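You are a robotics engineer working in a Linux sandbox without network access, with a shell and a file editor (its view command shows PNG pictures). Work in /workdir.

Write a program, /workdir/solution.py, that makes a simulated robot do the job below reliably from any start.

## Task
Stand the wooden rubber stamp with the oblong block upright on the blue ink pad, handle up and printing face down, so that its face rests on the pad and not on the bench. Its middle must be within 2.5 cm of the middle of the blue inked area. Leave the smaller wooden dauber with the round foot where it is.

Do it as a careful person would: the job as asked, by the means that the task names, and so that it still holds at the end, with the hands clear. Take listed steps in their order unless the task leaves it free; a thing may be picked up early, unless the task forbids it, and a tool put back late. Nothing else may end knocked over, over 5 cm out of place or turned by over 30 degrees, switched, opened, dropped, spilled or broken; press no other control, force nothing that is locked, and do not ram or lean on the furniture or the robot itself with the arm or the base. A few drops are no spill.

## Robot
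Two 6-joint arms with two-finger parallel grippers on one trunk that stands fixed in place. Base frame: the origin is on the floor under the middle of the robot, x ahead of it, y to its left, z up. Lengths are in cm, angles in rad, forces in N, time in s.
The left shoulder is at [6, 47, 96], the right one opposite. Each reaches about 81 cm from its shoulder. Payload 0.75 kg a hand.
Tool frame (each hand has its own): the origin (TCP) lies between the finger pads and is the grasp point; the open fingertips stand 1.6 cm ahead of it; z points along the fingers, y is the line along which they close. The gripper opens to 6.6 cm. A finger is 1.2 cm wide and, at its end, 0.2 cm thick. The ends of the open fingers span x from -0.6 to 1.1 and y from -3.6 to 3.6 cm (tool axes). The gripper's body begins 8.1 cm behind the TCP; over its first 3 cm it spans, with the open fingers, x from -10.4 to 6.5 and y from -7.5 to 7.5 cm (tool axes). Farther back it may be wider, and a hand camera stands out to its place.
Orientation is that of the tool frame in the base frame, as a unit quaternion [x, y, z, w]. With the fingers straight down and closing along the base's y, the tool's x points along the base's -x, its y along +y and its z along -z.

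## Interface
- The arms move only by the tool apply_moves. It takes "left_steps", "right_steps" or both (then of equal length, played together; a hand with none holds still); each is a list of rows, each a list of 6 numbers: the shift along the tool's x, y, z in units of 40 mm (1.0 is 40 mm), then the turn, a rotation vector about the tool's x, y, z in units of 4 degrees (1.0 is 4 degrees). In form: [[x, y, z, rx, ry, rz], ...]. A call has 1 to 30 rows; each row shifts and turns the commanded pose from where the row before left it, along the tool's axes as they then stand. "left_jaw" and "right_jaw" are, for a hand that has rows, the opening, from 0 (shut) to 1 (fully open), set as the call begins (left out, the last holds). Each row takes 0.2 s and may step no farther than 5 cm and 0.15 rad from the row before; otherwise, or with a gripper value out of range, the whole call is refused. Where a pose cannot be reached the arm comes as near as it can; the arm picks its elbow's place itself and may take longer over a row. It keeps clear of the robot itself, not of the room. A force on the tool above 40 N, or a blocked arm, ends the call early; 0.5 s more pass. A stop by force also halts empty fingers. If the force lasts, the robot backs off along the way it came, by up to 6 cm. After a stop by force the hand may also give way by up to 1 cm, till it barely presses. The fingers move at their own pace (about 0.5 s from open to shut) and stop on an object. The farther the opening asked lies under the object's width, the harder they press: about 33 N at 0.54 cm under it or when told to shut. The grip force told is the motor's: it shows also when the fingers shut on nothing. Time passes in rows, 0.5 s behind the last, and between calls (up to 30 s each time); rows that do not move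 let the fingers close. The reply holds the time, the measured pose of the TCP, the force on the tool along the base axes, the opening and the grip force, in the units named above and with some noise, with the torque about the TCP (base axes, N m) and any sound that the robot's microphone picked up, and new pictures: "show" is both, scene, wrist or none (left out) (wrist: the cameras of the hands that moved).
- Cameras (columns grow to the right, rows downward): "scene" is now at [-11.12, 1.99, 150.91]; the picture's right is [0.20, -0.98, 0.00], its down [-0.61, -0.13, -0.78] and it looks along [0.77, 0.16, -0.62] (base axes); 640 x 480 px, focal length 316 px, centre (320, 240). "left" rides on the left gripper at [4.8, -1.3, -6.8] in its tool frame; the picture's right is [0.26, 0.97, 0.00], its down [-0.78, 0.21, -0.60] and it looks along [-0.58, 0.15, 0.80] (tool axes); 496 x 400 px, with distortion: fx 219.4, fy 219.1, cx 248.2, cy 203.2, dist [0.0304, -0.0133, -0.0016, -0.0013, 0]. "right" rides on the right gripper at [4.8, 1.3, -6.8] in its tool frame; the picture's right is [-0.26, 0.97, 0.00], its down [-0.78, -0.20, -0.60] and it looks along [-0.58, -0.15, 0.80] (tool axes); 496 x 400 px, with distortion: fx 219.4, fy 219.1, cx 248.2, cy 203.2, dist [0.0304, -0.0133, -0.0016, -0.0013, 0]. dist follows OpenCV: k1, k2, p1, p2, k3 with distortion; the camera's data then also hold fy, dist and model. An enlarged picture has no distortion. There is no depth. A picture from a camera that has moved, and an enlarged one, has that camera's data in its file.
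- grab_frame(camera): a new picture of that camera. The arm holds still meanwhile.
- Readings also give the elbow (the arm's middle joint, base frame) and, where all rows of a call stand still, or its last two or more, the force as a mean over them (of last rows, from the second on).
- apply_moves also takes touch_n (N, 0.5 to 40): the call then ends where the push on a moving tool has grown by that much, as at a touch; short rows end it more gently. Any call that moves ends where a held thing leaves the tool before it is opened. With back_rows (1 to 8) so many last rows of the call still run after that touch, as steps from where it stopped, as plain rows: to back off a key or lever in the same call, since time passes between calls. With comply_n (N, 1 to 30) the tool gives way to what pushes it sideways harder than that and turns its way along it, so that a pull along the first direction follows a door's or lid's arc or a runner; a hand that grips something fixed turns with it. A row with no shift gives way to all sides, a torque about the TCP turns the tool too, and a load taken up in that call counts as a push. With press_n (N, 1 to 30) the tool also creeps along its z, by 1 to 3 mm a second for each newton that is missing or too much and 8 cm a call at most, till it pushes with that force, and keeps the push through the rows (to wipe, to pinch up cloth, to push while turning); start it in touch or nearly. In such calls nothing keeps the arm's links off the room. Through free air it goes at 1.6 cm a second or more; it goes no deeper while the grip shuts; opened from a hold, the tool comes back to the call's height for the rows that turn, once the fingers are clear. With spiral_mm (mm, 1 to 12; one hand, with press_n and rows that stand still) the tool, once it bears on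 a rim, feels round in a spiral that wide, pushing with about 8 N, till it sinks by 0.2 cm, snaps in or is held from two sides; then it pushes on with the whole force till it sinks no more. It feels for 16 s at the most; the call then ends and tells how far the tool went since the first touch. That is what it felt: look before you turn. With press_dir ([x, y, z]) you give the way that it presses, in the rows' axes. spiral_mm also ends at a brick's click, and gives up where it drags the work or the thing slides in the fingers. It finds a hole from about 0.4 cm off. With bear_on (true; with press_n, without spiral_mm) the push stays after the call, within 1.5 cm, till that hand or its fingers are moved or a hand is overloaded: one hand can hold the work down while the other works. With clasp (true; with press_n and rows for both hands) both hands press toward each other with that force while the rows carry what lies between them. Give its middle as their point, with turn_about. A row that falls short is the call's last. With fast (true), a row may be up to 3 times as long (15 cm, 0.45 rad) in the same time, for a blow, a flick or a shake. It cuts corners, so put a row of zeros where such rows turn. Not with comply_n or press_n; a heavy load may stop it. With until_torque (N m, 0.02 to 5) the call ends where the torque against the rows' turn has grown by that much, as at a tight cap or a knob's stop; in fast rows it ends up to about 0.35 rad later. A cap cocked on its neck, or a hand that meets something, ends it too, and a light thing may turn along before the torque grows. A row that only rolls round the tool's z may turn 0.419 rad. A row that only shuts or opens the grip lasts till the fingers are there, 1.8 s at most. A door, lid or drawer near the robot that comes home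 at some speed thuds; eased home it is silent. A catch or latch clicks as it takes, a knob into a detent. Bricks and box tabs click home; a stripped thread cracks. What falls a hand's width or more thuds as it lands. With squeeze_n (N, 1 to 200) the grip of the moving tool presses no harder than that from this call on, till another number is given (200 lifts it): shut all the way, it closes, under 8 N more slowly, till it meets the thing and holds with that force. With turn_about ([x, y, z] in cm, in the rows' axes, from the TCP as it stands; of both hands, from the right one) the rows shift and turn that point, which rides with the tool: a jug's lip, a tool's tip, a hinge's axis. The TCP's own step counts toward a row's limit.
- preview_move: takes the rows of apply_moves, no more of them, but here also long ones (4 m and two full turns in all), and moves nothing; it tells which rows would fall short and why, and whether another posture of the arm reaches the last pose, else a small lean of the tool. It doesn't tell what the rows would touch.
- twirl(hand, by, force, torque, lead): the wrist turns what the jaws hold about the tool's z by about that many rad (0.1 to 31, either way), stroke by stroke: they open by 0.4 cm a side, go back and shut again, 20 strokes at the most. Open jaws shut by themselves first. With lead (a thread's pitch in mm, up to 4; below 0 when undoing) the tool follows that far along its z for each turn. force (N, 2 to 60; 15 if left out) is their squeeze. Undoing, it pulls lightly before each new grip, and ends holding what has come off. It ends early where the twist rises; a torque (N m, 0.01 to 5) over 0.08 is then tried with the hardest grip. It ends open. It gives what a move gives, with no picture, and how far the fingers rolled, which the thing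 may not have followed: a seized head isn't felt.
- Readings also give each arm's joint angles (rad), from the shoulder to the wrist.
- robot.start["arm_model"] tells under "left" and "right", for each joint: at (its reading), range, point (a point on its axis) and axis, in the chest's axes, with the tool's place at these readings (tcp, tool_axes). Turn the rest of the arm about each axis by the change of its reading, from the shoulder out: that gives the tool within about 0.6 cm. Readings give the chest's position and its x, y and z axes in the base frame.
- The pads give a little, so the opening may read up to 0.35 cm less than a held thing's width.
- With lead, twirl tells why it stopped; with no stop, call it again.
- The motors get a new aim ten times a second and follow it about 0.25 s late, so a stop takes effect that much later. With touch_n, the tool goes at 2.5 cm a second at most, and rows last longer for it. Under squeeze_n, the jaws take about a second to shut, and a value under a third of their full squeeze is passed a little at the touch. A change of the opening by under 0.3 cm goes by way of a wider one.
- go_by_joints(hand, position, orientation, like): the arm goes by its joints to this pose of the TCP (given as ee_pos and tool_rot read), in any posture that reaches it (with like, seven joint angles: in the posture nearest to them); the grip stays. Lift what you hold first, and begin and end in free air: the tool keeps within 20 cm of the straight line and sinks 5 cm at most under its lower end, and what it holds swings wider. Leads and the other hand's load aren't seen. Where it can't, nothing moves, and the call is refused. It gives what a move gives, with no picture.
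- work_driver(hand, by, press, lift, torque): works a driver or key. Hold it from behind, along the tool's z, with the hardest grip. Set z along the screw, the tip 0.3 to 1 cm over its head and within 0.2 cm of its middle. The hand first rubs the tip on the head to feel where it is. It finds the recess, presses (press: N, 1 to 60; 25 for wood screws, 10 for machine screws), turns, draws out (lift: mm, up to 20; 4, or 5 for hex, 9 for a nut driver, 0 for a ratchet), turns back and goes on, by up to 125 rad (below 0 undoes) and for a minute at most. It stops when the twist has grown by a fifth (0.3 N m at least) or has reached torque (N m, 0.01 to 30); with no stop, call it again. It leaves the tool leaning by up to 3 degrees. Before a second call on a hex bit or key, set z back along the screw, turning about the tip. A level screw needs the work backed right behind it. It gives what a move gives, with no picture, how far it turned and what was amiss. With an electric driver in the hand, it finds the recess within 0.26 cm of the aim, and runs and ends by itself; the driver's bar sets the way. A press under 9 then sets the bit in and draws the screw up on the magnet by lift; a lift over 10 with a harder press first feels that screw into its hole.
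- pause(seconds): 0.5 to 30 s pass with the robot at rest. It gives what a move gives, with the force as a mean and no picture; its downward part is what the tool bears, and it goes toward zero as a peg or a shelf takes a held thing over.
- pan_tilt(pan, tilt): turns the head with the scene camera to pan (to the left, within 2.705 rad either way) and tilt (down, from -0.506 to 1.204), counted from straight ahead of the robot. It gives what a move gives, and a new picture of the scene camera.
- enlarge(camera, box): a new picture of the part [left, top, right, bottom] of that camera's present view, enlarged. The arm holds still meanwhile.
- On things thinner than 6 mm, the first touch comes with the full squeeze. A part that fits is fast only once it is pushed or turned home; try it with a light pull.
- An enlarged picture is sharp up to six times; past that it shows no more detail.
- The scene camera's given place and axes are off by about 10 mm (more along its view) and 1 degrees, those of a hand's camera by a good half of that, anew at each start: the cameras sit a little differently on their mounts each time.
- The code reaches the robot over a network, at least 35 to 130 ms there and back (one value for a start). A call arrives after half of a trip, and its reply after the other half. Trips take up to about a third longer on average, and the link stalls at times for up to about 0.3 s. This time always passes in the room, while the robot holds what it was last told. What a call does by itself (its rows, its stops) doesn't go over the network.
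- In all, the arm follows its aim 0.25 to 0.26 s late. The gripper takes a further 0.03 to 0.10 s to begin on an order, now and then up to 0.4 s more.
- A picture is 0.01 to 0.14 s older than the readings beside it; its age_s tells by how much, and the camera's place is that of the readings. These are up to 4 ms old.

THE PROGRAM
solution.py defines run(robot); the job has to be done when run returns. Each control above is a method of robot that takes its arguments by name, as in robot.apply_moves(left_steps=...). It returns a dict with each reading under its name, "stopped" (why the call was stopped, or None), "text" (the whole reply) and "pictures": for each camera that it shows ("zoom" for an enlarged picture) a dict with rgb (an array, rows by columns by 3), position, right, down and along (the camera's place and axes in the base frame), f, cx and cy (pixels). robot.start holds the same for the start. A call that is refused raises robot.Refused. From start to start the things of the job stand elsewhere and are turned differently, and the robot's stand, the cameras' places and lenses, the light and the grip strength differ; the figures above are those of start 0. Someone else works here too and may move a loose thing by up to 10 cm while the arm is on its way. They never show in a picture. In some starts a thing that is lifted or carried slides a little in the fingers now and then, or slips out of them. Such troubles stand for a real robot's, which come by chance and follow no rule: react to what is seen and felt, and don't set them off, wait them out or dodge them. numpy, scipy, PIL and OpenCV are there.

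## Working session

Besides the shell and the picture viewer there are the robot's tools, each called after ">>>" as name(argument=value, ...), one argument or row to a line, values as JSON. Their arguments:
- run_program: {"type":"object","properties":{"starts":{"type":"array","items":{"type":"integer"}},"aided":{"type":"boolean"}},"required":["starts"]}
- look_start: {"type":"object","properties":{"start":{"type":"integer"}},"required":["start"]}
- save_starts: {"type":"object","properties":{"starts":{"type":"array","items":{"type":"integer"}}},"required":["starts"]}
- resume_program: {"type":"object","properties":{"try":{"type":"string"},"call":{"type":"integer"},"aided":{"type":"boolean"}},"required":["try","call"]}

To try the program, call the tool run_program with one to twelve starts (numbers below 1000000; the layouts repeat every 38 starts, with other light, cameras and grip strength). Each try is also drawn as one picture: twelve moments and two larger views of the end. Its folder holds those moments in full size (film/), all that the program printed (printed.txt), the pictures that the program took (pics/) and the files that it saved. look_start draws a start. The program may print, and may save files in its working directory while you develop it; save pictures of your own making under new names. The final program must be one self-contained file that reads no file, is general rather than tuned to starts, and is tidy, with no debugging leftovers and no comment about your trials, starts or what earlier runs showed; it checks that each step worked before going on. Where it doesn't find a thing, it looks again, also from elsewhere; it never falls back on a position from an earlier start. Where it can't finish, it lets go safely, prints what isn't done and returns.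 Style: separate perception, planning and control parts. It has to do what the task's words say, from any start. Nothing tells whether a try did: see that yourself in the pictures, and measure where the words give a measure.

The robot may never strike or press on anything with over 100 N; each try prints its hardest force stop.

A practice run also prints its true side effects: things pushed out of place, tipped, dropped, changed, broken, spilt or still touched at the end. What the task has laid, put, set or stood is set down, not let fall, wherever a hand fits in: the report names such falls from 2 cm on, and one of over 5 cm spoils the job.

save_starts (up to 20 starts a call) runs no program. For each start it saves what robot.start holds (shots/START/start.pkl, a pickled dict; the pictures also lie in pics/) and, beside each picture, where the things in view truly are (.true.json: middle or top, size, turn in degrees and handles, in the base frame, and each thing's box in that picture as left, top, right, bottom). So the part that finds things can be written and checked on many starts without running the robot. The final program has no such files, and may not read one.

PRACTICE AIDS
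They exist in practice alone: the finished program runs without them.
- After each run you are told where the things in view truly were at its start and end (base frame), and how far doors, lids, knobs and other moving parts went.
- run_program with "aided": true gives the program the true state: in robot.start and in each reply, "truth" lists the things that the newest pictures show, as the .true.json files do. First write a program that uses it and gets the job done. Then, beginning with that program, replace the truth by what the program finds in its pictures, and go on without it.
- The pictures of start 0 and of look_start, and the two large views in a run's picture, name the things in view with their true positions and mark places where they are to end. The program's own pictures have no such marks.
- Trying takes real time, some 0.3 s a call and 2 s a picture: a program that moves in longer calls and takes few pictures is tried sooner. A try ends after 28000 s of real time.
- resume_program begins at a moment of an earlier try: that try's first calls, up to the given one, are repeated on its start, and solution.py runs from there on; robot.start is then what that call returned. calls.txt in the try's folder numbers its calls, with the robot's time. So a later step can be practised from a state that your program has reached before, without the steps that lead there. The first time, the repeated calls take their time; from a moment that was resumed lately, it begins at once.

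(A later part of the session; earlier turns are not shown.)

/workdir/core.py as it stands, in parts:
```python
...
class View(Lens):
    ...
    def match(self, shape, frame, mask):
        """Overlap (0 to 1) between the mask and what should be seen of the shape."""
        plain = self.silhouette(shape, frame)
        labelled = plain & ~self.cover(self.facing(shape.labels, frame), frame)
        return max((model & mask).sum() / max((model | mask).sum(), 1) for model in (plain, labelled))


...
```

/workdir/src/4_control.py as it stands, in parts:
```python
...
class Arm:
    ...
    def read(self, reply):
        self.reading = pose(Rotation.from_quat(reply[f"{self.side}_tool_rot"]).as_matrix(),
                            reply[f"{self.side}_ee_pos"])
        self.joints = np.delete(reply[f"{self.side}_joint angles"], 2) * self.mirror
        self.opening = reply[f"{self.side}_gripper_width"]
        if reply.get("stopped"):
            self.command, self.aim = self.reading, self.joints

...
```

```bash
cd /workdir && cat src/3_planning.py; cat build.sh; cat tmp/ed.py; ls
```

```text
# ======================================================================================
# Planning
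# ======================================================================================

UPPER_ARM, ELBOW_OFFSET = np.hypot(5.955, 30.0), np.arctan2(5.955, 30.0)
FOREARM, HAND = 30.0, 20.0
SHOULDER_STOP = 1.205
JOINT_LOW = np.array([-1.4, -1.5, 0.0, -2.0, 0.28, -2.92])
JOINT_HIGH = np.array([1.4, 1.21, 2.6, 2.0, 2.1, 2.92])
LEAST_DIP = 22 * DEG
MOST_SLACK = 9 * DEG
LEG_COST = 3.5
HEADWAY = 3.5


def shoulder(side):
    return np.array([6.0, 47.0 * SIDES[side], 96.0])


def wrist_offset(side, tools):
    return tools[..., :3, 3] - HAND * tools[..., :3, 2] - shoulder(side)


def zenith(vectors):
    return np.arctan2(norm(vectors[..., :2], axis=-1), vectors[..., 2])


def overreach(wrist):
    """How far the wrist lies beyond reach; the elbow keeps a little bend, and more where the shoulder stops."""
    slant = np.clip(zenith(wrist) - SHOULDER_STOP - ELBOW_OFFSET, 0.125, 1.2)
    return norm(wrist, axis=-1) - UPPER_ARM * np.cos(slant) - np.sqrt(FOREARM ** 2 - (UPPER_ARM * np.sin(slant)) ** 2)


def tool_pose(side, joints):
    swivel = turn(Z * joints[0])
    upper = swivel @ turn(Y * (joints[1] + ELBOW_OFFSET))
    fore = swivel @ turn(Y * (joints[1] + joints[2] - np.pi / 2))
    hand = fore @ turn(X * joints[3]) @ turn(Y * joints[4]) @ turn(X * joints[5]) @ turn(Y * np.pi / 2)
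    return pose(hand, shoulder(side) + UPPER_ARM * upper[:, 2] + FOREARM * fore[:, 0] + HAND * hand[:, 2])


def posture(side, tools):
    """Joint angles for tool poses; a wrist beyond reach is drawn toward the shoulder."""
    wrist = wrist_offset(side, tools)
    reach = norm(wrist, axis=-1) - np.maximum(overreach(wrist), 0)
    swivel = np.arctan2(wrist[..., 1], wrist[..., 0])
    bend = np.arccos((reach ** 2 - UPPER_ARM ** 2 - FOREARM ** 2) / (2 * UPPER_ARM * FOREARM))
    upper = zenith(wrist) - np.arctan2(FOREARM * np.sin(bend), UPPER_ARM + FOREARM * np.cos(bend))
    pitch = upper + bend - np.pi / 2
    ahead = np.stack([np.cos(swivel) * np.cos(pitch), np.sin(swivel) * np.cos(pitch), -np.sin(pitch)], -1)
    aside = np.stack([-np.sin(swivel), np.cos(swivel), np.zeros_like(swivel)], -1)
    hand = np.stack([ahead, aside, np.cross(ahead, aside)], -2) @ tools[..., :3, :3]
    return np.stack([swivel, upper - ELBOW_OFFSET, bend + ELBOW_OFFSET,
                     np.arctan2(hand[..., 1, 2], -hand[..., 2, 2]),
                     np.arccos(np.clip(hand[..., 0, 2], -1, 1)),
                     np.arctan2(hand[..., 0, 1], -hand[..., 0, 0])], -1)


class Slack:
    """How an arm's readings differ from where its hand is seen to be in the scene."""

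    def __init__(self):
        self.rotation, self.shift = np.eye(3), np.zeros(3)
        self.doubt = 4.0

    def as_read(self, tools):
        readings = tools.copy()
        readings[..., :3, :3] = self.rotation @ tools[..., :3, :3]
        readings[..., :3, 3] += self.shift
        return readings

    def as_seen(self, reading):
        return pose(self.rotation.T @ reading[:3, :3], reading[:3, 3] - self.shift)

    def learn(self, reading, in_scene, in_tool, anchor, trust):
        """Learn from a thing that the hand sees; its anchor point is matched exactly."""
        rotation = reading[:3, :3] @ in_tool[:3, :3] @ in_scene[:3, :3].T
        rotvec = rotvec_of(turn(trust * rotvec_of(rotation @ self.rotation.T)) @ self.rotation)
        self.rotation = turn(rotvec * MOST_SLACK / max(norm(rotvec), MOST_SLACK))
        self.shift = self.shift + placed(self.as_seen(reading) @ in_tool, anchor) - placed(in_scene, anchor)
        self.doubt = 0.3

    def borrow(self, other):
        """Most of the shift is the head's error, so the other arm's is a fair guess."""
        if self.doubt > 2.5:
            self.shift, self.doubt = other.shift, 2.5


def hand_points(side, tools, openings):
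    """Points of the fingers and of the gripper's body, for each tool pose."""
    rotations, positions = tools[..., :3, :3].swapaxes(-1, -2), tools[..., None, :3, 3]
    finger = np.unique(np.vstack(finger_parts(0, whole=True)[3:]), axis=0)
    finger = finger + np.asarray(openings)[..., None, None] * Y / 2
    fingers = np.concatenate([finger, finger * (1, -1, 1)], axis=-2)
    return fingers @ rotations + positions, body_points(side) @ rotations + positions


@dataclass
class Grasp:
    """A way to take the stamp, in the stamp's frame."""
    tool: np.ndarray  # the tool's pose as the fingers begin to close
    grip: np.ndarray  # its pose once the fingers have squared the stamp
    pinch: np.ndarray  # the point between the pads
    opening: float
    width: float
    cost: float


def columns(grasps, *names):
    return [np.array([getattr(grasp, name) for grasp in grasps]) for name in names]


def knob_grasps(stamp, step, dips, depths, openings, rolls=(0,)):
    """Grasps of the knob with jaws that close more across the handle than along it.

    A standing stamp is best taken steeply, so that the hand camera sees what is under it.
    Jaws that close askew turn the stamp, and the knob then rolls toward the fingertips.
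    """
    grasps, least_dip = [], 60 if nearest_rest(stamp)[0] is UPRIGHT else 0
    for azimuth, dip, roll in product(lying_yaw(stamp) + np.arange(90, 450, step) * DEG, dips, rolls):
        rotation = stamp[:3, :3].T @ hand_rotation(azimuth, dip * DEG) @ turn(Z * roll * DEG)
        skew = np.arcsin(min(abs(rotation[2, 1]), 1)) / DEG
        awkwardness = (skew / 25) ** 2 + 8 * bool(roll) + max(least_dip - dip, 0) / 20
        rolling = KNOB_RADIUS * max(skew - 22, 0) * DEG
        for depth, opening in product(depths, openings) if skew < 50 else ():
            tool = pose(rotation, KNOB - rotation @ (0.2, 0, depth))
            cost = awkwardness + 2 * (depth + rolling - 0.3) ** 2 + 0.7 * (5.2 - opening) ** 4
            grasps.append(Grasp(tool, tool, KNOB, opening, 2 * KNOB_RADIUS, cost))
    return grasps


def block_grasps(stamp, skews, dips, rises, depths, openings):
    """Grasps of a lying stamp by an upper corner of its block, between the face and the back."""
    grasps, rest = [], nearest_rest(stamp)[0]
    spin = turn(Z * -np.pi / 2 * (rest is ON_END))
    along, up, through = np.abs(spin @ BLOCK_HALF)
    for end, skew, dip in product((0, 180), skews, dips) if rest is not UPRIGHT else ():
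        rotations = [spin @ ON_SIDE.T @ hand_rotation((end + extra) * DEG, dip * DEG) for extra in (skew, 0)]
        for rise, depth, opening in product(rises, depths, openings):
            pinch = spin @ ((0.6 - along) * np.cos(end * DEG), 1.6 - up - rise, through)
            tool, grip = (pose(rotation, pinch - rotation @ (0.1, 0, depth)) for rotation in rotations)
            cost = (skew / 22) ** 2 + max(rise, rise ** 4) + 4 * (depth - 0.4) ** 2 + (4.2 - opening)
            grasps.append(Grasp(tool, grip, pinch, opening, 2 * through, cost))
    return grasps


def gap_to_stamp(side, tools, openings):
    """How far the open hand, at poses in the stamp's frame, keeps off the block and the handle."""
    points = np.concatenate(hand_points(side, tools, openings), axis=-2)
    off_block = (np.abs(points - Z * BLOCK_HALF) - BLOCK_HALF).max(axis=-1)
    off_axis = norm(points - Z * np.clip(points[..., 2:], 0, KNOB[2]), axis=-1)
    off_handle = off_axis - np.interp(points[..., 2], (3.55, 5.7), (0.8, KNOB_RADIUS))
    return np.minimum(off_block, off_handle).min(axis=-1)


@dataclass
class Placement:
    tool: np.ndarray
    on_pad: bool
    cost: float


@dataclass
class Leg:
    side: str
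    grasp: Grasp
    cost: float


class Planner:
    """Rates the places where the stamp can be set down by the cost of finishing from there."""

    def __init__(self, scene, slacks):
        self.scene, self.bench, self.slacks = scene, scene.bench, slacks
        self.goals, self.goal_costs = self._goals()
        self.relays, self.relay_costs = self._relays()

    def clearance(self, points, layer):
        return (points[..., 2] - self.bench.at(layer, points)).min(axis=-1)

    def strain(self, side, tools, openings):
        """The cost of holding the tool at these poses; infinite where it cannot be done."""
        readings = self.slacks[side].as_read(tools)
        beyond = overreach(wrist_offset(side, readings))
        near = (beyond < self.slacks[side].doubt) & (tools[..., 2, 2] < -np.sin(LEAST_DIP))
        joints = posture(side, readings[near])
        margin = np.minimum(joints - JOINT_LOW, JOINT_HIGH - joints).min(axis=-1)
        fingers, body = hand_points(side, tools[near], np.broadcast_to(openings, near.shape)[near])
        tips = self.clearance(fingers, self.bench.heights)
        below = self.clearance(body, self.bench.heights)
        around = self.clearance(body, self.bench.wide_heights)
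        cost = (np.interp(beyond[near], (-5, -2, -0.5, 0, 10), (0, 0.5, 1.4, 3, 35))
                + np.interp(margin, (0, 0.1), (0.5, 0)) + np.interp(tips, (-0.3, 0.1, 0.5), (10, 2, 0))
                + np.interp(below, (0.3, 1, 2), (3, 0.8, 0)) + np.interp(around, (-2, 1), (3, 0)))
        costs = np.full(near.shape, np.inf)
        costs[near] = np.where((margin > 0) & (tips > -0.3) & (below > 0.3), cost, np.inf)
        return costs

    def _goals(self):
        pad = self.scene.pad
        shifts = [(0, 0, 0), (1.2, 0, 0), (-1.2, 0, 0), (0, 0.9, 0), (0, -0.9, 0)]
        goals = np.array([pad @ pose(turn(Z * yaw * DEG), shift) for yaw in range(0, 360, 5) for shift in shifts])
        spare = -np.array([overhang(pad, goal) for goal in goals])
        return goals, 2 * norm(goals[:, :3, 3] - pad[:3, 3], axis=1) + 2 * np.maximum(1.2 - spare, 0) ** 2

    def _relays(self):
        """Bare spots to lay the stamp down for a new grasp, rated by value iteration."""
        bench, rest = self.bench, nearest_rest(self.scene.stamp)[0]
        spots = np.array(list(product(range(45, 76, 3), range(-54, 55, 3), (0,))), float)
        room, inland = bench.at(bench.room, spots), bench.at(bench.inland, spots)
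        risk = 0.4 * np.maximum(8.5 - room, 0) + 0.2 * np.maximum(10 - inland, 0)
        risk += 0.015 * norm(spots[:, :2] - self.scene.stamp[:2, 3], axis=1)
        free = (room > 6) & (inland > 7)
        turned = [resting(turn(Z * yaw * DEG) @ rest, np.zeros(2), bench.level) for yaw in range(0, 360, 15)]
        relays = np.array([shifted(frame, spot) for spot in spots[free] for frame in turned]).reshape(-1, 4, 4)
        risk = np.repeat(risk[free], len(turned))

        dips = (38, 46, 54, 70)
        grasps = (knob_grasps(turned[0], 15, dips, (0.5,), (5.2,))
                  + block_grasps(turned[0], (-20, 0, 20), dips, (0.2,), (0.4,), (4.2,)))
        tools, grips, openings, widths, costs = columns(grasps, "tool", "grip", "opening", "width", "cost")
        take, lay, stand = [], [], []
        for side in SIDES:
            take.append(self.strain(side, relays[:, None] @ tools, openings) + costs)
            lay.append(self.strain(side, relays[:, None] @ grips, widths))
            stand.append(self.strain(side, self.goals[:, None] @ grips, widths) + self.goal_costs[:, None])
        take, lay, stand = np.hstack(take), np.hstack(lay), np.hstack(stand).min(axis=0)
        values = np.full(len(relays), np.inf)
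        for _ in range(3):
            onward = np.minimum(stand, (lay + values[:, None]).min(axis=0, initial=np.inf))
            values = LEG_COST + risk + (take + onward).min(axis=1)
        return relays[np.isfinite(values)], values[np.isfinite(values)]

    def placement(self, side, grip, width, near=None, on_pad=(True, False)):
        """The best place to set down the stamp so gripped, preferring tool poses near a given one."""
        options = []
        for kind in on_pad:
            targets, values = (self.goals, self.goal_costs) if kind else (self.relays, self.relay_costs)
            tools = targets @ grip
            costs = self.strain(side, tools, width) + values
            if near is not None:
                costs += 0.6 * np.abs(self.posture(side, tools) - self.posture(side, near)).sum(axis=1)
                costs += 0.1 * norm(tools[:, :2, 3] - near[:2, 3], axis=1)
            options += [Placement(tools[k], kind, costs[k]) for k in np.argsort(costs)[:1] if costs[k] < np.inf]
        return min(options, key=lambda option: option.cost, default=None)

    def placement_as_held(self, leg, held, near):
        """The best placement for the present hold. A stamp that has swung in the fingers may have to be
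        set down askew: slightly so on the pad, or as far as need be on the bare bench."""
        swing = twist(inv(held), leg.grasp.grip) / DEG
        options = []
        for askew in (0, 7, 20, swing) if swing > 7 else (0,):
            grip = between(inv(held), leg.grasp.grip, askew / max(swing, 7))
            option = self.placement(leg.side, grip, leg.grasp.width, near, (True, False) if askew <= 7 else (False,))
            if option:
                level = self.bench.level + INK_HEIGHT * option.on_pad
                air = placed(option.tool @ held, STAMP_POINTS)[:, 2].min() - level
                options.append(Placement(shifted(option.tool, -air * Z), option.on_pad, option.cost + askew / 5))
        return min(options, key=lambda option: option.cost, default=None)

    def shoving(self, squared):
        """How much the stamp would run into higher ground if the closing fingers swung it to these poses."""
        points = STAMP_POINTS[::8]
        before = self.bench.at(self.bench.heights, placed(self.scene.stamp, points))
        after = self.bench.at(self.bench.heights, points @ squared[:, :3, :3].swapaxes(1, 2) + squared[:, None, :3, 3])
        return np.maximum(after - before, 0).mean(axis=1)

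    def next_leg(self, failures=(), begun=None):
        """The arm and grasp that begin the cheapest chain.

        Grasps cost more if they are like failed ones, or unlike the one that the hand has begun.
        """
        stamp, dips = self.scene.stamp, (23, 26, 29, 32, 35, 38, 42, 46, 50, 55, 60, 70, 80)
        step = 10 if lean(stamp) < 40 * DEG else 5
        grasps = (knob_grasps(stamp, step, dips, (0.3, 0.5, 0.8, 1.1), (5.2, 4.3))
                  + knob_grasps(stamp, step, dips[2:8], (0.8, 1.1), (4.3, 3.8), (-30, -15, 15, 30))
                  + block_grasps(stamp, range(-45, 46, step), dips, (0.2, 0.6, 1.0, 1.3), (0.4, 0.9, 1.3), (4.2, 3.2)))
        tools, grips, openings, costs = columns(grasps, "tool", "grip", "opening", "cost")
        costs = costs + 55 * self.shoving(stamp @ tools @ inv(grips))
        choice = Leg(None, None, np.inf)
        for side in SIDES:
            takes = self.strain(side, stamp @ tools, openings) + costs
            takes += np.interp(gap_to_stamp(side, tools, openings), (-0.5, 0.25, 0.5), (14, 1.5, 0), left=np.inf)
            if begun:
                change = norm((tools - begun.grasp.tool)[:, :3, :3], axis=(1, 2))
                takes += np.minimum(change + 2 * (side != begun.side), 1.3)
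            for failed in failures:
                takes += 1.5 * (failed.side == side) * np.exp(-norm(tools - failed.grasp.tool, axis=(1, 2)) ** 2)
            order = np.argsort(takes)
            _, firsts = np.unique(tools[order, :3, :3], axis=0, return_index=True)
            for k in order[np.sort(firsts)]:
                if takes[k] >= choice.cost:
                    break
                placement = self.placement(side, grasps[k].grip, grasps[k].width)
                if placement and takes[k] + placement.cost < choice.cost:
                    choice = Leg(side, grasps[k], takes[k] + placement.cost)
        return choice if choice.grasp else None

    def posture(self, side, tools):
        return posture(side, self.slacks[side].as_read(tools))

    def pad_viewpoint(self, side, placement, view):
        """A pose near the placement, over the bench, from which the loaded hand sees most of the ink."""
        tools = np.array([shifted(placement.tool, turn(Z * angle * DEG) @ (radius, 0, 4.5))
                          for radius in (3, 6, 9) for angle in range(0, 360, 30)])
        seen = np.array([ink_in_view(view, inv(tool) @ self.scene.pad) for tool in tools])
        near_edge = np.maximum(6 - self.bench.at(self.bench.inland, tools[:, :3, 3]), 0)
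        detour = np.abs(self.posture(side, tools) - self.posture(side, placement.tool)).sum(axis=1)
        strain = np.minimum(self.strain(side, tools, 2 * KNOB_RADIUS), 20)
        return tools[np.argmin(0.1 * strain + 0.1 * near_edge + 0.1 * detour - seen)]

    def route(self, side, start, tool, held=None):
        """Postures from the start to the tool pose; the shoulder lifts hand and load over what is in the way."""
        def air(joints):
            frame = self.slacks[side].as_seen(tool_pose(side, joints))
            load = [] if held is None else [placed(frame @ held, STAMP_POINTS)]
            return self.clearance(np.vstack([*hand_points(side, frame, FULL_OPENING), *load]), self.bench.wide_heights)

        postures = sweep(side, start, self.posture(side, tool))
        along = np.linspace(0, 1, len(postures) + 1)[1:]
        first, last = min(air(start), HEADWAY), min(air(postures[-1]), HEADWAY)
        wanted = np.interp(along, (0, 0.2, 0.8, 1), (first, HEADWAY, HEADWAY, last))
        lifts = np.maximum(wanted - [air(joints) for joints in postures], 0)
        rows = np.arange(len(lifts))
        lifts = (lifts[:, None] - 0.8 * np.abs(rows[:, None] - rows)).max(axis=0)
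        return [raised(side, joints, lift) for joints, lift in zip(postures, lifts)] + postures[-1:]

    def safe_stretch(self, side, postures):
        """The start of a route, short enough that a stamp which swings down can't drag anything far."""
        tips = np.array([self.slacks[side].as_seen(tool_pose(side, joints))[:3, 3] for joints in postures])
        exposed = self.clearance(tips[:, None] + lathed([(-7.5, 0), (-7.0, 4)]), self.bench.wide_heights) < 0
        dragged = np.cumsum(norm(np.diff(tips[:, :2], axis=0), axis=1) * exposed[1:])
        return postures[:max(np.searchsorted(dragged, 4.0) + 1, 2)]


def raised(side, joints, height):
    """The posture with the tool lifted by the shoulder alone."""
    lever = norm((tool_pose(side, joints)[:3, 3] - shoulder(side))[:2])
    return joints - np.eye(6)[1] * height / lever


def sweep(side, start, end):
    """Postures on the way from joint angles to joint angles, easing in and out."""
    distance = norm(tool_pose(side, end)[:3, 3] - tool_pose(side, start)[:3, 3])
    count = int(max(distance / 2.2, norm(end - start) / 0.1)) + 3
    return [start + (end - start) * np.sin(share * np.pi / 2) ** 2 for share in np.linspace(0, 1, count + 1)[1:]]


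#!/bin/bash
# build core.py from the parts; "final" makes it solution.py, otherwise the tracing wrapper is used
cd /workdir
python - <<'PY'
import glob
open('core.py','w').write('\n\n\n'.join(open(f).read().strip('\n') for f in sorted(glob.glob('src/[0-9]_*.py')))+'\n')
PY
if [ "$1" = final ]; then cp core.py solution.py; else cp wrapper.py solution.py; fi
python -c "import core"
def edit(path,*pairs):
    s=open('/workdir/'+path).read()
    for a,b in zip(pairs[::2],pairs[1::2]):
        if isinstance(a,tuple):
            i=s.index(a[0]);j=s.index(a[1],i) if a[1] else len(s);s=s[:i]+b+s[j:]
        else:
            assert s.count(a)==1,(s.count(a),a);s=s.replace(a,b)
    open('/workdir/'+path,'w').write(s)
G,P,PL,C='src/1_geometry.py','src/2_perception.py','src/3_planning.py','src/4_control.py'
__pycache__
badov.py
brief.sh
build.sh
core.py
devlib.py
fits
kin.py
mont.py
per.py
pics
res.py
runs
shots
solution.py
src
start0
summ.py
tmp
tracer.py
wrapper.py
```

```bash
cd /workdir && cp solution.py tmp/solution_v1.py && cp -r src tmp/src_v1 && cat wrapper.py tracer.py brief.sh res.py | head -220; ls runs/030_start309 | head -20
```

```text
import sys; sys.path.insert(0,'/workdir')
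import tracer
def run(robot): tracer.run(robot)
"""dev only: wraps core with tracing"""
import pickle,time,functools,traceback,cv2,numpy as np
import core
from core import *
np.set_printoptions(precision=2,suppress=True,linewidth=200)
F=None;ST={'n':0,'truth':None,'k':0}
def T(*a): print(*a,file=F,flush=True)
def eul(t):
    z=t[:3,2];az=heading(z);dip=np.arcsin(-z[2]);r=rotvec_of(hand_rotation(az,dip).T@t[:3,:3])[2]
    return '%s az%.0f dip%.0f roll%.0f'%(t[:3,3],az/DEG,dip/DEG,r/DEG)
def sdesc(s): return 'mid %s yaw %.0f tilt %.0f roll %.0f'%(placed(s,STAMP_MIDDLE),nearest_rest(s)[1]/DEG,lean(s)/DEG,np.arcsin(s[2,0])/DEG)
class Log:
    def __init__(s,robot): s._r=robot;s.start=robot.start;s.Refused=robot.Refused;s.log=[('start',{},robot.start)]
    def __getattr__(s,n):
        f=getattr(s._r,n)
        def g(**kw):
            r=f(**kw);s.log.append((n,kw,r));ST['n']+=1
            if n=='apply_moves':
                sd='left' if 'left_steps' in kw else 'right'
                extra=[l for l in r['text'].split('\n') if not l.startswith(('left_','right_','left joints allow','right joints allow','chest','clock','head'))]
                T('      #%d t%.1f %s rows%d p%s F%s w%.2f/%.0f'%(ST['n'],r['clock'],sd[0],len(kw[sd+'_steps']),r[sd+'_ee_pos'],np.round(r[sd+'_ft_force']).astype(int),r[sd+'_gripper_width'],r[sd+'_finger_force']),extra or '')
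            if n=='go_by_joints': T('      #%d ANCHOR'%ST['n'],r['stopped'])
            for t in r.get('truth') or []:
                if t['name']=='rubber stamp':
                    d=(t['centre'],t['yaw'],t['tilt'],t['foot_top_z'][0])
                    if d!=ST['truth']: T('      TRUE stamp',*d);ST['truth']=d
                if t['name']=='ink pad' and 'top' in t and (t['top'],t['yaw'])!=ST.get('pad'): ST['pad']=(t['top'],t['yaw']);T('      TRUE pad',*ST['pad'])
            return r
        return g
def hook(owner,name,after=None,before=None):
    f=getattr(owner,name)
    @functools.wraps(f)
    def g(*a,**k):
        if before: before(*a,**k)
        t=time.process_time();r=f(*a,**k);ST['dt']=time.process_time()-t
        if after: after(r,*a,**k)
        return r
    setattr(owner,name,g)
def overlay(view,shape,frame,mask,guess=None):
    im=np.clip(view.image[...,::-1],0,255).astype(np.uint8).copy()
    for m,c in ((view.hidden,(255,128,0)),(mask,(0,0,255)),(view.silhouette(shape,frame),(0,255,0))):
        b=border(m);im[b[:,1],b[:,0]]=c
    cv2.imwrite('ov_%03d%s.jpg'%(ST['n'],'' if shape is STAMP else 'p'),im)
def a_track(r,view,shape,mask,guess,*a,**k):
    if ST.get('inheld'): return
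    p=KNOB if shape is STAMP else np.zeros(3)
    T('    track#%d %s match %.3f at %s jump %s twist %s'%(ST['n'],'stamp' if shape is STAMP else 'pad',r.match,placed(r.frame,p),placed(r.frame,p)-placed(guess,p),rotvec_of(r.frame[:3,:3]@guess[:3,:3].T)/DEG));overlay(view,shape,r.frame,mask)
def a_held(r,view,held,pinch):
    ST['inheld']=0
    T('    held#%d match %.3f pinch %s twist %s'%(ST['n'],r.match,placed(r.frame,pinch),rotvec_of(r.frame[:3,:3]@held[:3,:3].T)/DEG));overlay(view,STAMP,r.frame,view.wood())
def a_leg(r,self,*a,**k):
    if r is None: return T('  LEG none')
    p=self.placement(r.side,r.grasp.grip,r.grasp.width)
    T('  LEG %s %s cost %.1f (grasp %.1f) open %.1f %s -> %s %s [%.1fs]'%(r.side,'knob' if r.grasp.width>2 else 'block',r.cost,r.grasp.cost,r.grasp.opening,eul(self.scene.stamp@r.grasp.tool),'PAD' if p.on_pad else 'relay',eul(p.tool),ST['dt']))
def install():
    hook(core,'track',a_track);hook(core,'track_held',a_held,lambda *a:ST.update(inheld=1))
    hook(core,'calibrate_mount',lambda r,v:T('  mount',None if r is None else r[:3,3]-v[0].frame[:3,3]))
    hook(core,'locate_pad',lambda r,v,s:T('  pad match %.3f'%r.match,r.frame[:3,3],'yaw %.0f'%(heading(r.frame[:3,0])/DEG)))
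    hook(core,'locate_stamp',lambda r,v,s,p:(T('  STAMP match %.3f'%r.match,sdesc(r.frame)),overlay(v,STAMP,r.frame,v.wood())))
    hook(Planner,'__init__',lambda r,s,*a:T('  planner %d relays [%.1fs]'%(len(s.relays),ST['dt'])))
    hook(Planner,'next_leg',a_leg)
    hook(Slack,'learn',lambda r,s,*a:T('    slack',s.shift,rotvec_of(s.rotation)/DEG))
    hook(Planner,'placement_as_held',lambda r,s,*a:T('    placement',r and '%s cost %.1f %s; stamp %s'%('PAD' if r.on_pad else 'relay',r.cost,eul(r.tool),sdesc(r.tool@a[1]))))
    hook(Arm,'play',lambda r,s,p,*a,**k:T('        err',s.reading[:3,3]-tool_pose(s.side,p[-1])[:3,3],'dq',np.round((s.joints-p[-1])*1e3).astype(int),'way',s.way,'lag',np.round(s.lag[s.way,range(6)]*1e3).astype(int)))
    for n in ('hover','approach','take','carry','set_down','let_go','break_off'): hook(Transfer,n,before=lambda *a,n=n,**k:T('  --',n))
    hook(Transfer,'touch_down',lambda r,s,h:T('    touched at %.2f'%(s.arm.tool[2,3]-h)))
    core.print=lambda *a:(print(*a),T('PRINT',*a))
def scramble(robot):
    """dev only: lose or misplace the stamp once, to exercise the recovery"""
    import os
    if not os.path.exists('/workdir/scramble.txt'): return
    rng=np.random.default_rng(int(abs(sum(robot.start['left_ee_pos']))*1000))
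    mode=rng.choice(open('/workdir/scramble.txt').read().split());T('PRINT scramble',mode);left=[1]
    haul,carry,set_down=Transfer.haul,Transfer.carry,Transfer.set_down
    def drop(s):
        left.clear();s.arm.set_opening(4.5);s.arm.set_opening(0);raise Setback('TEST drop')
    def h(s,tool):
        if left and mode in('plate','way'):
            route=s.planner.route(s.leg.side,s.arm.joints,tool,s.held);b=s.scene.bench
            mids=np.array([placed(s.arm.slack.as_seen(tool_pose(s.leg.side,j))@s.held,STAMP_MIDDLE) for j in route])
            over=np.flatnonzero(b.at(cv2.erode(b.heights,disk(8)),mids)>b.level+3)
            k=rng.choice(over) if mode=='plate' and len(over) else int(rng.uniform(0.35,0.95)*len(route))
            s.arm.play(route[:k+1]);drop(s)
        return haul(s,tool)
    def sd(s,tool):
        if left and lean(tool@s.held)<0.5:
            if mode=='pad': drop(s)
            left.clear();a=rng.uniform(0,6.28);tool=shifted(tool,s.scene.pad[:3,:3]@(2.6*np.cos(a),2.0*np.sin(a),0));s.arm.glide(shifted(tool,2.5*Z))
        set_down(s,tool)
    Transfer.haul,Transfer.set_down=h,sd
def run(robot):
    global F
    for c in SIDES:
        if c not in robot.start.setdefault('pictures',{}): robot.start['pictures'][c]=robot.grab_frame(camera=c)['pictures'][c]
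    F=open('trace.txt','w');install();scramble(robot);robot=Log(robot)
    try: core.run(robot)
    except BaseException:
        T(traceback.format_exc());print('CRASH',traceback.format_exc().strip().split('\n')[-1])
    finally: pickle.dump(robot.log,open('log.pkl','wb'))
#!/bin/bash
for d in "$@"; do echo "== $d stops=$(grep -c 'stopped in' $d/trace.txt)"; grep -E 'LEG|PRINT|touched|Error|mount None|STAMP' $d/trace.txt | uniq | cut -c1-175; done
"""one line per run: true end state from the trace"""
import sys,re,numpy as np
for d in sys.argv[1:]:
    t=open(d+'/trace.txt').read();S=re.findall(r'TRUE stamp (\[.*\]) (\S+) (\S+) (\S+)',t);P=re.findall(r'TRUE pad (\[.*\]) (\S+)',t)
    s,p0,p1=(np.array(eval(x)) for x in (S[-1][0],P[0][0],P[-1][0]))
    print(d[5:],(re.findall(r'scramble (\w+)',t) or [''])[0],'off %.1f tilt %s foot %s | pad moved %.1f turned %.0f | legs %d'%(np.linalg.norm((s-p1)[:2]),S[-1][2],S[-1][3],np.linalg.norm(p1-p0),(float(P[-1][1])-float(P[0][1])+180)%360-180,t.count('-- take')),[x[:26] for x in re.findall(r'Starting over: (.*)',t)])
calls.txt
film
film.png
log.pkl
ov_017.jpg
ov_019.jpg
ov_022.jpg
ov_024.jpg
ov_026.jpg
ov_028.jpg
ov_030.jpg
ov_032.jpg
ov_035.jpg
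ov_037.jpg
ov_037p.jpg
ov_039.jpg
ov_058.jpg
pics
printed.txt
solution.py
```

```bash
cd /workdir && ./brief.sh runs/030_start309 2>/dev/null | head -5; sed -n 1,80p runs/030_start309/printed.txt | cut -c1-260
```

```text
== runs/030_start309 stops=0
  STAMP match 0.901 mid [58.2   4.26 87.42] yaw -1 tilt 73 roll 0
  LEG left knob cost 0.7 (grasp 0.7) open 5.2 [58.16  6.65 88.59] az-71 dip46 roll0 -> PAD [59.21 11.59 92.82] az-21 dip56 roll144 [0.7s]
  LEG left knob cost 1.3 (grasp 0.7) open 5.2 [58.16  6.65 88.59] az-71 dip46 roll0 -> PAD [59.23 11.7  92.82] az-36 dip56 roll144 [0.6s]
    touched at -0.07
Done: the stamp stands on the pad, 0.4 cm from the middle of the ink.
```

```bash
cd /workdir && ls scramble.txt 2>/dev/null; ./build.sh && python - <<'E'
import glob,re
rows=[]
for f in sorted(glob.glob('runs/0[123]*/trace.txt')):
    L=open(f).read().split('\n');kind=None
    for i,l in enumerate(L):
        m=re.match(r'  LEG (\w+) (knob|block)',l)
        if m: kind=m[2]
        if l.strip()=='-- take':
            ws=[re.search(r' w([\d.-]+)/(\d+)',x) for x in L[i+1:i+8]]
            ws=[(float(w[1]),int(w[2])) for w in ws if w]
            rows.append((kind,ws[:2],f[5:-10]))
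import numpy as np
for k in ('block','knob'):
    r=sorted([x for x in rows if x[0]==k and x[1]],key=lambda x:x[1][0][0])
    print(k,len(r))
    if k=='block':
        for x in r: print(x)
    else: print([x[1][0][0] for x in r])
E
```

```text
block 64
('block', [(1.58, 32), (1.58, 33)], '010_start12')
('block', [(1.58, 33), (1.58, 33)], '013_start21')
('block', [(1.58, 34), (1.58, 33)], '016_start45')
('block', [(1.58, 33), (1.58, 33)], '016_start50')
('block', [(1.58, 32), (1.58, 33)], '023_start145')
('block', [(1.58, 33), (1.58, 34)], '024_start145')
('block', [(1.59, 31), (1.59, 31)], '014_start37')
('block', [(1.59, 33), (1.61, 32)], '014_start42')
('block', [(1.59, 31), (1.59, 31)], '014_start49')
('block', [(1.59, 33), (1.59, 33)], '016_start43')
('block', [(1.59, 33), (1.59, 33)], '016_start57')
('block', [(1.59, 34), (1.59, 33)], '017_start57')
('block', [(1.59, 33), (1.59, 33)], '017_start97')
('block', [(1.59, 30), (1.59, 30)], '020_start56')
('block', [(1.59, 29), (1.66, 28)], '021_start133')
('block', [(1.59, 33), (1.59, 34)], '024_start200')
('block', [(1.59, 29), (1.59, 29)], '025_start208')
('block', [(1.59, 24), (1.59, 24)], '027_start227')
('block', [(1.59, 31), (1.59, 31)], '027_start236')
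('block', [(1.59, 33), (1.59, 33)], '030_start308')
('block', [(1.6, 32), (1.6, 32)], '010_start13')
('block', [(1.6, 33), (1.6, 33)], '010_start8')
('block', [(1.6, 27), (1.6, 27)], '011_start19')
('block', [(1.6, 33), (1.6, 33)], '012_start10')
('block', [(1.6, 32), (1.6, 32)], '012_start12')
('block', [(1.6, 32), (1.6, 32)], '012_start13')
('block', [(1.6, 26), (1.6, 26)], '012_start17')
('block', [(1.6, 27), (1.6, 27)], '012_start18')
('block', [(1.6, 33), (1.62, 32)], '012_start7')
('block', [(1.6, 33), (1.6, 33)], '012_start8')
('block', [(1.6, 33), (1.6, 33)], '016_start54')
('block', [(1.6, 25), (1.6, 25)], '016_start59')
('block', [(1.6, 29), (1.6, 29)], '017_start51')
('block', [(1.6, 25), (1.6, 24)], '017_start59')
('block', [(1.6, 33), (1.6, 33)], '017_start80')
('block', [(1.6, 27), (1.6, 26)], '017_start88')
('block', [(1.6, 24), (1.6, 24)], '017_start93')
('block', [(1.6, 33), (1.6, 33)], '021_start126')
('block', [(1.6, 27), (1.6, 27)], '021_start135')
('block', [(1.6, 27), (1.6, 27)], '021_start135')
('block', [(1.6, 33), (1.6, 33)], '021_start173')
('block', [(1.6, 23), (1.6, 23)], '022_start146')
('block', [(1.6, 23), (1.6, 23)], '022_start146')
('block', [(1.6, 33), (1.6, 33)], '025_start201')
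('block', [(1.6, 33), (1.6, 33)], '025_start202')
('block', [(1.6, 33), (1.6, 33)], '025_start211')
('block', [(1.6, 33), (1.6, 33)], '026_start216')
('block', [(1.6, 33), (1.6, 33)], '028_start230')
('block', [(1.61, 26), (1.61, 26)], '013_start29')
('block', [(1.61, 33), (1.61, 33)], '017_start75')
('block', [(1.61, 27), (1.61, 28)], '017_start92')
('block', [(1.61, 32), (1.61, 32)], '025_start203')
('block', [(1.61, 19), (1.61, 20)], '025_start209')
('block', [(1.61, 33), (1.61, 33)], '026_start218')
('block', [(1.61, 29), (1.61, 28)], '027_start225')
('block', [(1.61, 21), (1.61, 21)], '027_start232')
('block', [(1.62, 26), (1.73, 0)], '010_start17')
('block', [(1.62, 22), (1.62, 22)], '016_start55')
('block', [(1.62, 28), (1.62, 29)], '026_start219')
('block', [(1.63, 29), (1.63, 29)], '016_start51')
('block', [(1.63, 28), (1.61, 28)], '021_start132')
('block', [(1.63, 21), (1.6, 21)], '021_start151')
('block', [(1.66, 29), (1.66, 30)], '017_start56')
('block', [(2.69, 0), (1.64, 23)], '021_start146')
knob 198
[2.58, 2.61, 2.62, 2.65, 2.66, 2.67, 2.67, 2.69, 2.69, 2.69, 2.69, 2.7, 2.7, 2.71, 2.71, 2.71, 2.72, 2.72, 2.72, 2.72, 2.72, 2.72, 2.73, 2.73, 2.74, 2.74, 2.75, 2.75, 2.75, 2.75, 2.75, 2.75, 2.75, 2.75, 2.75, 2.75, 2.76, 2.76, 2.76, 2.76, 2.76, 2.76, 2.76, 2.76, 2.76, 2.76, 2.76, 2.76, 2.77, 2.77, 2.77, 2.77, 2.77, 2.77, 2.77, 2.77, 2.77, 2.78, 2.78, 2.78, 2.78, 2.78, 2.78, 2.78, 2.78, 2.79, 2.79, 2.79, 2.8, 2.81, 2.81, 2.81, 2.81, 2.81, 2.81, 2.81, 2.81, 2.81, 2.81, 2.81, 2.81, 2.81, 2.82, 2.82, 2.82, 2.82, 2.82, 2.82, 2.83, 2.83, 2.83, 2.83, 2.83, 2.83, 2.83, 2.83, 2.84, 2.85, 2.85, 2.85, 2.85, 2.85, 2.85, 2.85, 2.86, 2.86, 2.86, 2.86, 2.86, 2.86, 2.86, 2.86, 2.86, 2.86, 2.86, 2.86, 2.86, 2.87, 2.87, 2.87, 2.87, 2.87, 2.87, 2.88, 2.88, 2.88, 2.88, 2.88, 2.88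, 2.89, 2.89, 2.89, 2.89, 2.9, 2.9, 2.91, 2.91, 2.91, 2.92, 2.92, 2.92, 2.92, 2.92, 2.92, 2.92, 2.92, 2.92, 2.92, 2.93, 2.93, 2.93, 2.93, 2.93, 2.93, 2.93, 2.93, 2.93, 2.94, 2.94, 2.94, 2.94, 2.94, 2.95, 2.95, 2.95, 2.95, 2.96, 2.96, 2.96, 2.97, 2.97, 2.98, 2.98, 2.98, 2.99, 3.0, 3.0, 3.0, 3.0, 3.0, 3.01, 3.01, 3.01, 3.02, 3.02, 3.02, 3.03, 3.04, 3.04, 3.04, 3.04, 3.05, 3.06, 3.06, 3.08, 3.08, 3.08, 3.1]
```

>>> run_program(
  starts=[513],
  aided=true,
)

```text
start 513: the program ran to its end; ended at 183 s after 117 calls; force stops 0; side effects: none; picture: runs/034_start513/film.png
truly, at the start (base frame, cm): rubber stamp middle [61.8, -1.7, 86.8], turned 4.0 degrees; ink pad top [56.3, 1.8, 86.4], turned -87.0 degrees; ink pad middle [59.9, 2.0, 85.8], turned -87.0 degrees
truly, at the end (base frame, cm): rubber stamp middle [56.2, 1.2, 90.3], turned -70.0 degrees; ink pad top [56.5, 1.7, 86.4], turned -86.0 degrees; surface plate middle [63.0, -22.3, 86.5], turned -90.0 degrees
truly, parts that move: vice jaw slides from 0 (shut) to 80 (open) mm: -0 at the start, -0 to -0 on the way, -0 at the end; vice screw bar turns from 0 (shut) to 200 (open) degrees: -0 at the start, -0 to -0 on the way, -0 at the end
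Starting over: the stamp is not where it was.
Done: the stamp stands on the pad, 0.6 cm from the middle of the ink.
```

```bash
cd /workdir && sed -n 1,90p runs/034_start513/trace.txt | grep -v '  err' | cut -c1-220; cat > solution.py <<'E'
import pickle
def run(robot):
    s=robot.start
    print(s['right_gripper_width'],s['right_finger_force'],s['right_ee_pos'],s['right_ft_force'])
    out=[s]
    for c in ('right','scene'):
        r=robot.grab_frame(camera=c);out.append(r)
        print([(t['name'],t.get('centre'),t.get('top'),t.get('yaw'),t.get('tilt')) for t in r['truth']])
    pickle.dump(out,open('log.pkl','wb'))
E
```

```text
      #1 ANCHOR None
      TRUE stamp [61.8, -1.7, 86.8] 4.0 86 84.9
      TRUE pad [56.3, 1.8, 86.4] -87.0
      #2 t6.1 l rows23 p[41.92, 31.97, 109.69] F[15 -6  9] w6.60/0 
      #4 t8.8 l rows10 p[37.95, 46.18, 110.21] F[13 -2  9] w6.60/0 
  mount [-0.14 -0.44  0.02]
      #6 t10.5 l rows5 p[35.95, 47.98, 110.17] F[12  0  7] w6.60/0 
      #7 ANCHOR None
      #8 t15.5 r rows18 p[41.99, -31.94, 109.63] F[17  8  8] w6.60/0 
      #10 t18.2 r rows10 p[37.84, -46.11, 110.24] F[13  2  8] w6.60/0 
  mount [-0.18 -0.06 -0.41]
      #12 t19.9 r rows5 p[36.06, -48.05, 110.14] F[12  1  6] w6.60/0 
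  pad match 0.983 [57.94  3.08 84.7 ] yaw -87
  STAMP match 0.919 mid [63.65 -0.47 85.24] yaw 4 tilt 86 roll 1
  planner 2424 relays [1.3s]
  LEG right block cost 8.2 (grasp 2.0) open 4.2 [60.67 -3.87 86.52] az7 dip34 roll5 -> relay [ 64.08 -46.3   86.5 ] az60 dip35 roll-0 [0.7s]
  -- hover
      #18 t31.0 r rows30 p[52.2, -5.2, 92.11] F[-12 -16   2] w4.20/0 
      #19 t32.2 r rows3 p[52.16, -4.96, 92.0] F[-12 -16   3] w4.20/0 
    track#20 stamp match 0.831 at [-1.42  3.67 11.88] jump [-0.44 -1.93 -1.73] twist [-0.51 -4.34 -3.01]
    slack [-1.25 -2.21  0.7 ] [-1.5  -3.67  1.5 ]
  LEG right block cost 8.0 (grasp 2.0) open 4.2 [60.67 -3.87 86.52] az7 dip34 roll5 -> relay [ 64.08 -46.3   86.5 ] az60 dip35 roll-0 [0.8s]
  -- approach
      #21 t34.5 r rows4 p[52.17, -4.92, 92.05] F[-10 -13   2] w4.20/0 
      #22 t37.1 r rows10 p[57.05, -6.57, 90.97] F[-14 -14   4] w4.20/0 
    track#23 stamp match 0.865 at [0.86 5.6  7.53] jump [-0.37  0.18 -0.07] twist [-1.63 -0.22 -0.63]
    slack [-0.95 -2.17  1.  ] [-1.32 -3.82  2.35]
      #24 t39.1 r rows6 p[58.95, -6.16, 88.75] F[-14 -14   4] w4.20/0 
    track#25 stamp match 0.882 at [-0.33  5.48  4.62] jump [-0.32  0.09 -0.18] twist [ 0.74 -4.94 -0.79]
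    slack [-1.04 -2.07  1.23] [-1.46 -4.94  2.25]
      #26 t40.7 r rows4 p[59.68, -5.91, 87.81] F[-15 -14   5] w4.20/0 
      TRUE stamp [61.9, -1.6, 86.8] 4.0 86 84.9
      TRUE pad [56.3, 1.9, 86.4] -87.0
    track#27 stamp match 0.883 at [-0.62  5.36  3.71] jump [-0.17  0.04  0.18] twist [-1.13  0.49 -1.58]
    slack [-0.61 -2.08  1.35] [-1.46 -4.94  2.25]
      #28 t41.9 r rows2 p[59.99, -5.84, 87.83] F[-15 -15   5] w4.20/0 
      TRUE stamp [62.1, -1.5, 86.8] 5.0 86 84.9
      TRUE pad [56.5, 1.9, 86.4] -86.0
    track#29 stamp match 0.912 at [-0.45  5.42  3.57] jump [0.12 0.14 0.05] twist [-1.62  0.36 -2.14]
    slack [-0.4  -2.01  1.33] [-1.46 -4.94  2.25]
  -- take
      #30 t43.7 r rows4 p[60.09, -5.86, 87.89] F[-10 -12   4] w1.60/29 
      TRUE stamp [62.2, -1.7, 86.9] 5.0 86 85.0
      TRUE pad [56.5, 1.7, 86.4] -86.0
      #31 t45.5 r rows6 p[60.34, -5.72, 89.47] F[ 5  7 -9] w1.60/29 
      TRUE stamp [62.5, -1.5, 88.6] 4.0 86 86.6
      #32 t46.9 r rows4 p[60.47, -5.69, 91.11] F[ 6  6 -8] w1.60/29 
      TRUE stamp [62.7, -1.5, 90.3] 4.0 84 88.2
  -- carry
    held#33 match 0.957 pinch [-0.19 -0.19  1.23] twist [-2.67  2.94 -2.68]
    placement relay cost 5.1 [ 63.64 -46.55  86.39] az57 dip32 roll1; stamp mid [ 63.   -42.    84.93] yaw 60 tilt 90 roll -0
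      #34 t53.7 r rows30 p[62.33, -38.53, 98.02] F[2 2 5] w1.60/29 
      TRUE stamp [62.0, -35.0, 95.0] 33.0 94 91.9
      #35 t58.3 r rows20 p[63.12, -48.45, 91.21] F[ 3 -2  4] w1.60/29 
      TRUE stamp [61.8, -44.3, 88.8] 57.0 94 86.7
    held#36 match 0.946 pinch [-0.07 -0.18  1.09] twist [-0.05  0.03  0.01]
    placement relay cost 5.1 [ 63.74 -46.41  86.42] az57 dip32 roll1; stamp mid [ 63.   -42.    84.93] yaw 60 tilt 90 roll 0
      #37 t60.1 r rows5 p[63.11, -48.57, 89.66] F[-16   6   3] w1.60/29 
      TRUE stamp [61.8, -44.3, 87.4] 57.0 93 85.4
    held#38 match 0.951 pinch [-0.07 -0.18  1.1 ] twist [ 0.    0.06 -0.08]
    placement relay cost 5.1 [ 63.74 -46.42  86.43] az57 dip32 roll1; stamp mid [ 63.   -42.    84.93] yaw 60 tilt 90 roll 0
  -- set_down
      #39 t61.5 r rows3 p[63.22, -48.52, 89.57] F[-18   5   3] w1.60/29 
      TRUE stamp [61.9, -44.2, 87.3] 57.0 93 85.3
      #40 t62.9 r rows4 p[63.44, -48.47, 88.96] F[-3 -1  4] w1.60/29 
      TRUE stamp [62.1, -44.2, 86.7] 57.0 93 84.7
      #41 t64.1 r rows3 p[63.49, -48.45, 88.92] F[ 4 -3  5] w1.60/29 
      TRUE stamp [62.2, -44.2, 86.7] 57.0 93 84.7
      #42 t65.3 r rows3 p[63.51, -48.43, 88.85] F[-6  1  7] w1.60/29 
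      TRUE stamp [62.2, -44.1, 86.7] 57.0 93 84.7
      #43 t66.4 r rows3 p[63.52, -48.41, 88.83] F[ 3 -4  8] w1.60/29 
      TRUE stamp [62.3, -44.1, 86.7] 57.0 92 84.7
      #44 t67.6 r rows3 p[63.55, -48.4, 88.71] F[ 0 -2  9] w1.60/28 
```

>>> resume_program(
  try="runs/033_start513",
  call=28,
  aided=true,
)

```text
start 513: the program ran to its end; ended at 47 s after 2 calls; force stops 0; side effects: stamp is still touched; ink pad is still touched; picture: runs/035_start513/film.png
truly, at the start (base frame, cm): rubber stamp middle [61.8, -1.7, 86.8], turned 4.0 degrees; ink pad top [56.3, 1.8, 86.4], turned -87.0 degrees; ink pad middle [59.9, 2.0, 85.8], turned -87.0 degrees
truly, at the end (base frame, cm): rubber stamp middle [61.9, -1.7, 87.0], turned 6.0 degrees; ink pad top [56.4, 1.0, 86.5], turned -84.0 degrees; ink pad middle [59.9, 1.4, 85.9], turned -84.0 degrees; surface plate middle [63.0, -22.3, 86.5], turned -90.0 degrees; parts tray middle [86.0, 3.7, 86.4], turned -90.0 degrees; job card middle [80.0, -26.0, 85.0], its own corners [[75.9, -19.9, 85.0], [76.5, -32.6, 85.0], [84.1, -32.2, 85.0], [83.5, -19.5, 85.1]], 100% lying open; honed ring middle [90.2, -4.8, 86.5], turned -59.0 degrees; honed ring middle [90.2, 3.7, 86.5], turned -109.0 degrees; honed ring middle [90.3, 12.2, 86.5], turned -70.0 degrees; scrap tin middle [83.0, -43.0, 88.0], turned -90.0 degrees
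1.86 29.2 [59.7, -5.81, 87.82] [-5.7, -5.2, 4.2]
[('rubber stamp', [61.9, -1.7, 87.0], None, 6.0, 89), ('ink pad', None, [56.4, 1.0, 86.5], -84.0, None), ('ink pad', [59.9, 1.4, 85.9], None, -84.0, 1), ('surface plate', [63.0, -22.3, 86.5], None, -90.0, 0), ('parts tray', [86.0, 3.7, 86.4], None, -90.0, 0), ('honed ring', [90.2, -4.8, 86.5], None, -59.0, 0), ('honed ring', [90.2, 3.7, 86.5], None, -109.0, 0), ('honed ring', [90.3, 12.2, 86.5], None, -70.0, 0), ('scrap tin', [83.0, -43.0, 88.0], None, -90.0, 0)]
[('rubber stamp', [61.9, -1.7, 87.0], None, 6.0, 89), ('ink pad', None, [56.4, 1.0, 86.5], -84.0, None), ('ink pad', [59.9, 1.4, 85.9], None, -84.0, 1), ('surface plate', [63.0, -22.3, 86.5], None, -90.0, 0), ('parts tray', [86.0, 3.7, 86.4], None, -90.0, 0), ('job card', [80.0, -26.0, 85.0], None, None, None), ('honed ring', [90.2, -4.8, 86.5], None, -59.0, 0), ('honed ring', [90.2, 3.7, 86.5], None, -109.0, 0), ('honed ring', [90.3, 12.2, 86.5], None, -70.0, 0), ('scrap tin', [83.0, -43.0, 88.0], None, -90.0, 0)]
```

>>> resume_program(
  try="runs/033_start513",
  call=30,
  aided=true,
)

```text
start 513: the program ran to its end; ended at 51 s after 2 calls; force stops 0; side effects: ink pad was pushed out of place; stamp is still touched; ink pad is still touched; picture: runs/036_start513/film.png
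truly, at the start (base frame, cm): rubber stamp middle [61.8, -1.7, 86.8], turned 4.0 degrees; ink pad top [56.3, 1.8, 86.4], turned -87.0 degrees; ink pad middle [59.9, 2.0, 85.8], turned -87.0 degrees
truly, at the end (base frame, cm): rubber stamp middle [62.2, -1.4, 90.2], turned 6.0 degrees; ink pad top [56.6, 1.3, 89.7], turned -84.0 degrees; ink pad middle [60.2, 1.8, 89.1], turned -84.0 degrees; surface plate middle [63.0, -22.3, 86.5], turned -90.0 degrees; parts tray middle [86.0, 3.7, 86.4], turned -90.0 degrees; job card middle [80.0, -26.0, 85.0], its own corners [[75.9, -19.9, 85.0], [76.5, -32.6, 85.0], [84.1, -32.2, 85.0], [83.5, -19.5, 85.1]], 100% lying open; honed ring middle [90.2, -4.8, 86.5], turned -59.0 degrees; honed ring middle [90.2, 3.7, 86.5], turned -109.0 degrees; honed ring middle [90.3, 12.2, 86.5], turned -70.0 degrees
1.86 28.7 [59.95, -5.51, 90.83] [4.6, 6.7, -9.4]
[('rubber stamp', [62.2, -1.4, 90.2], None, 6.0, 89), ('ink pad', None, [56.6, 1.3, 89.6], -84.0, None), ('ink pad', [60.2, 1.8, 89.1], None, -84.0, 2), ('surface plate', [63.0, -22.3, 86.5], None, -90.0, 0), ('parts tray', [86.0, 3.7, 86.4], None, -90.0, 0), ('job card', [80.0, -26.0, 85.0], None, None, None), ('honed ring', [90.2, -4.8, 86.5], None, -59.0, 0), ('honed ring', [90.2, 3.7, 86.5], None, -109.0, 0), ('honed ring', [90.3, 12.2, 86.5], None, -70.0, 0)]
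[('rubber stamp', [62.2, -1.4, 90.2], None, 6.0, 89), ('ink pad', None, [56.6, 1.3, 89.6], -84.0, None), ('ink pad', [60.2, 1.8, 89.1], None, -84.0, 2), ('surface plate', [63.0, -22.3, 86.5], None, -90.0, 0), ('parts tray', [86.0, 3.7, 86.4], None, -90.0, 0), ('job card', [80.0, -26.0, 85.0], None, None, None), ('honed ring', [90.2, -4.8, 86.5], None, -59.0, 0), ('honed ring', [90.2, 3.7, 86.5], None, -109.0, 0), ('honed ring', [90.3, 12.2, 86.5], None, -70.0, 0)]
```

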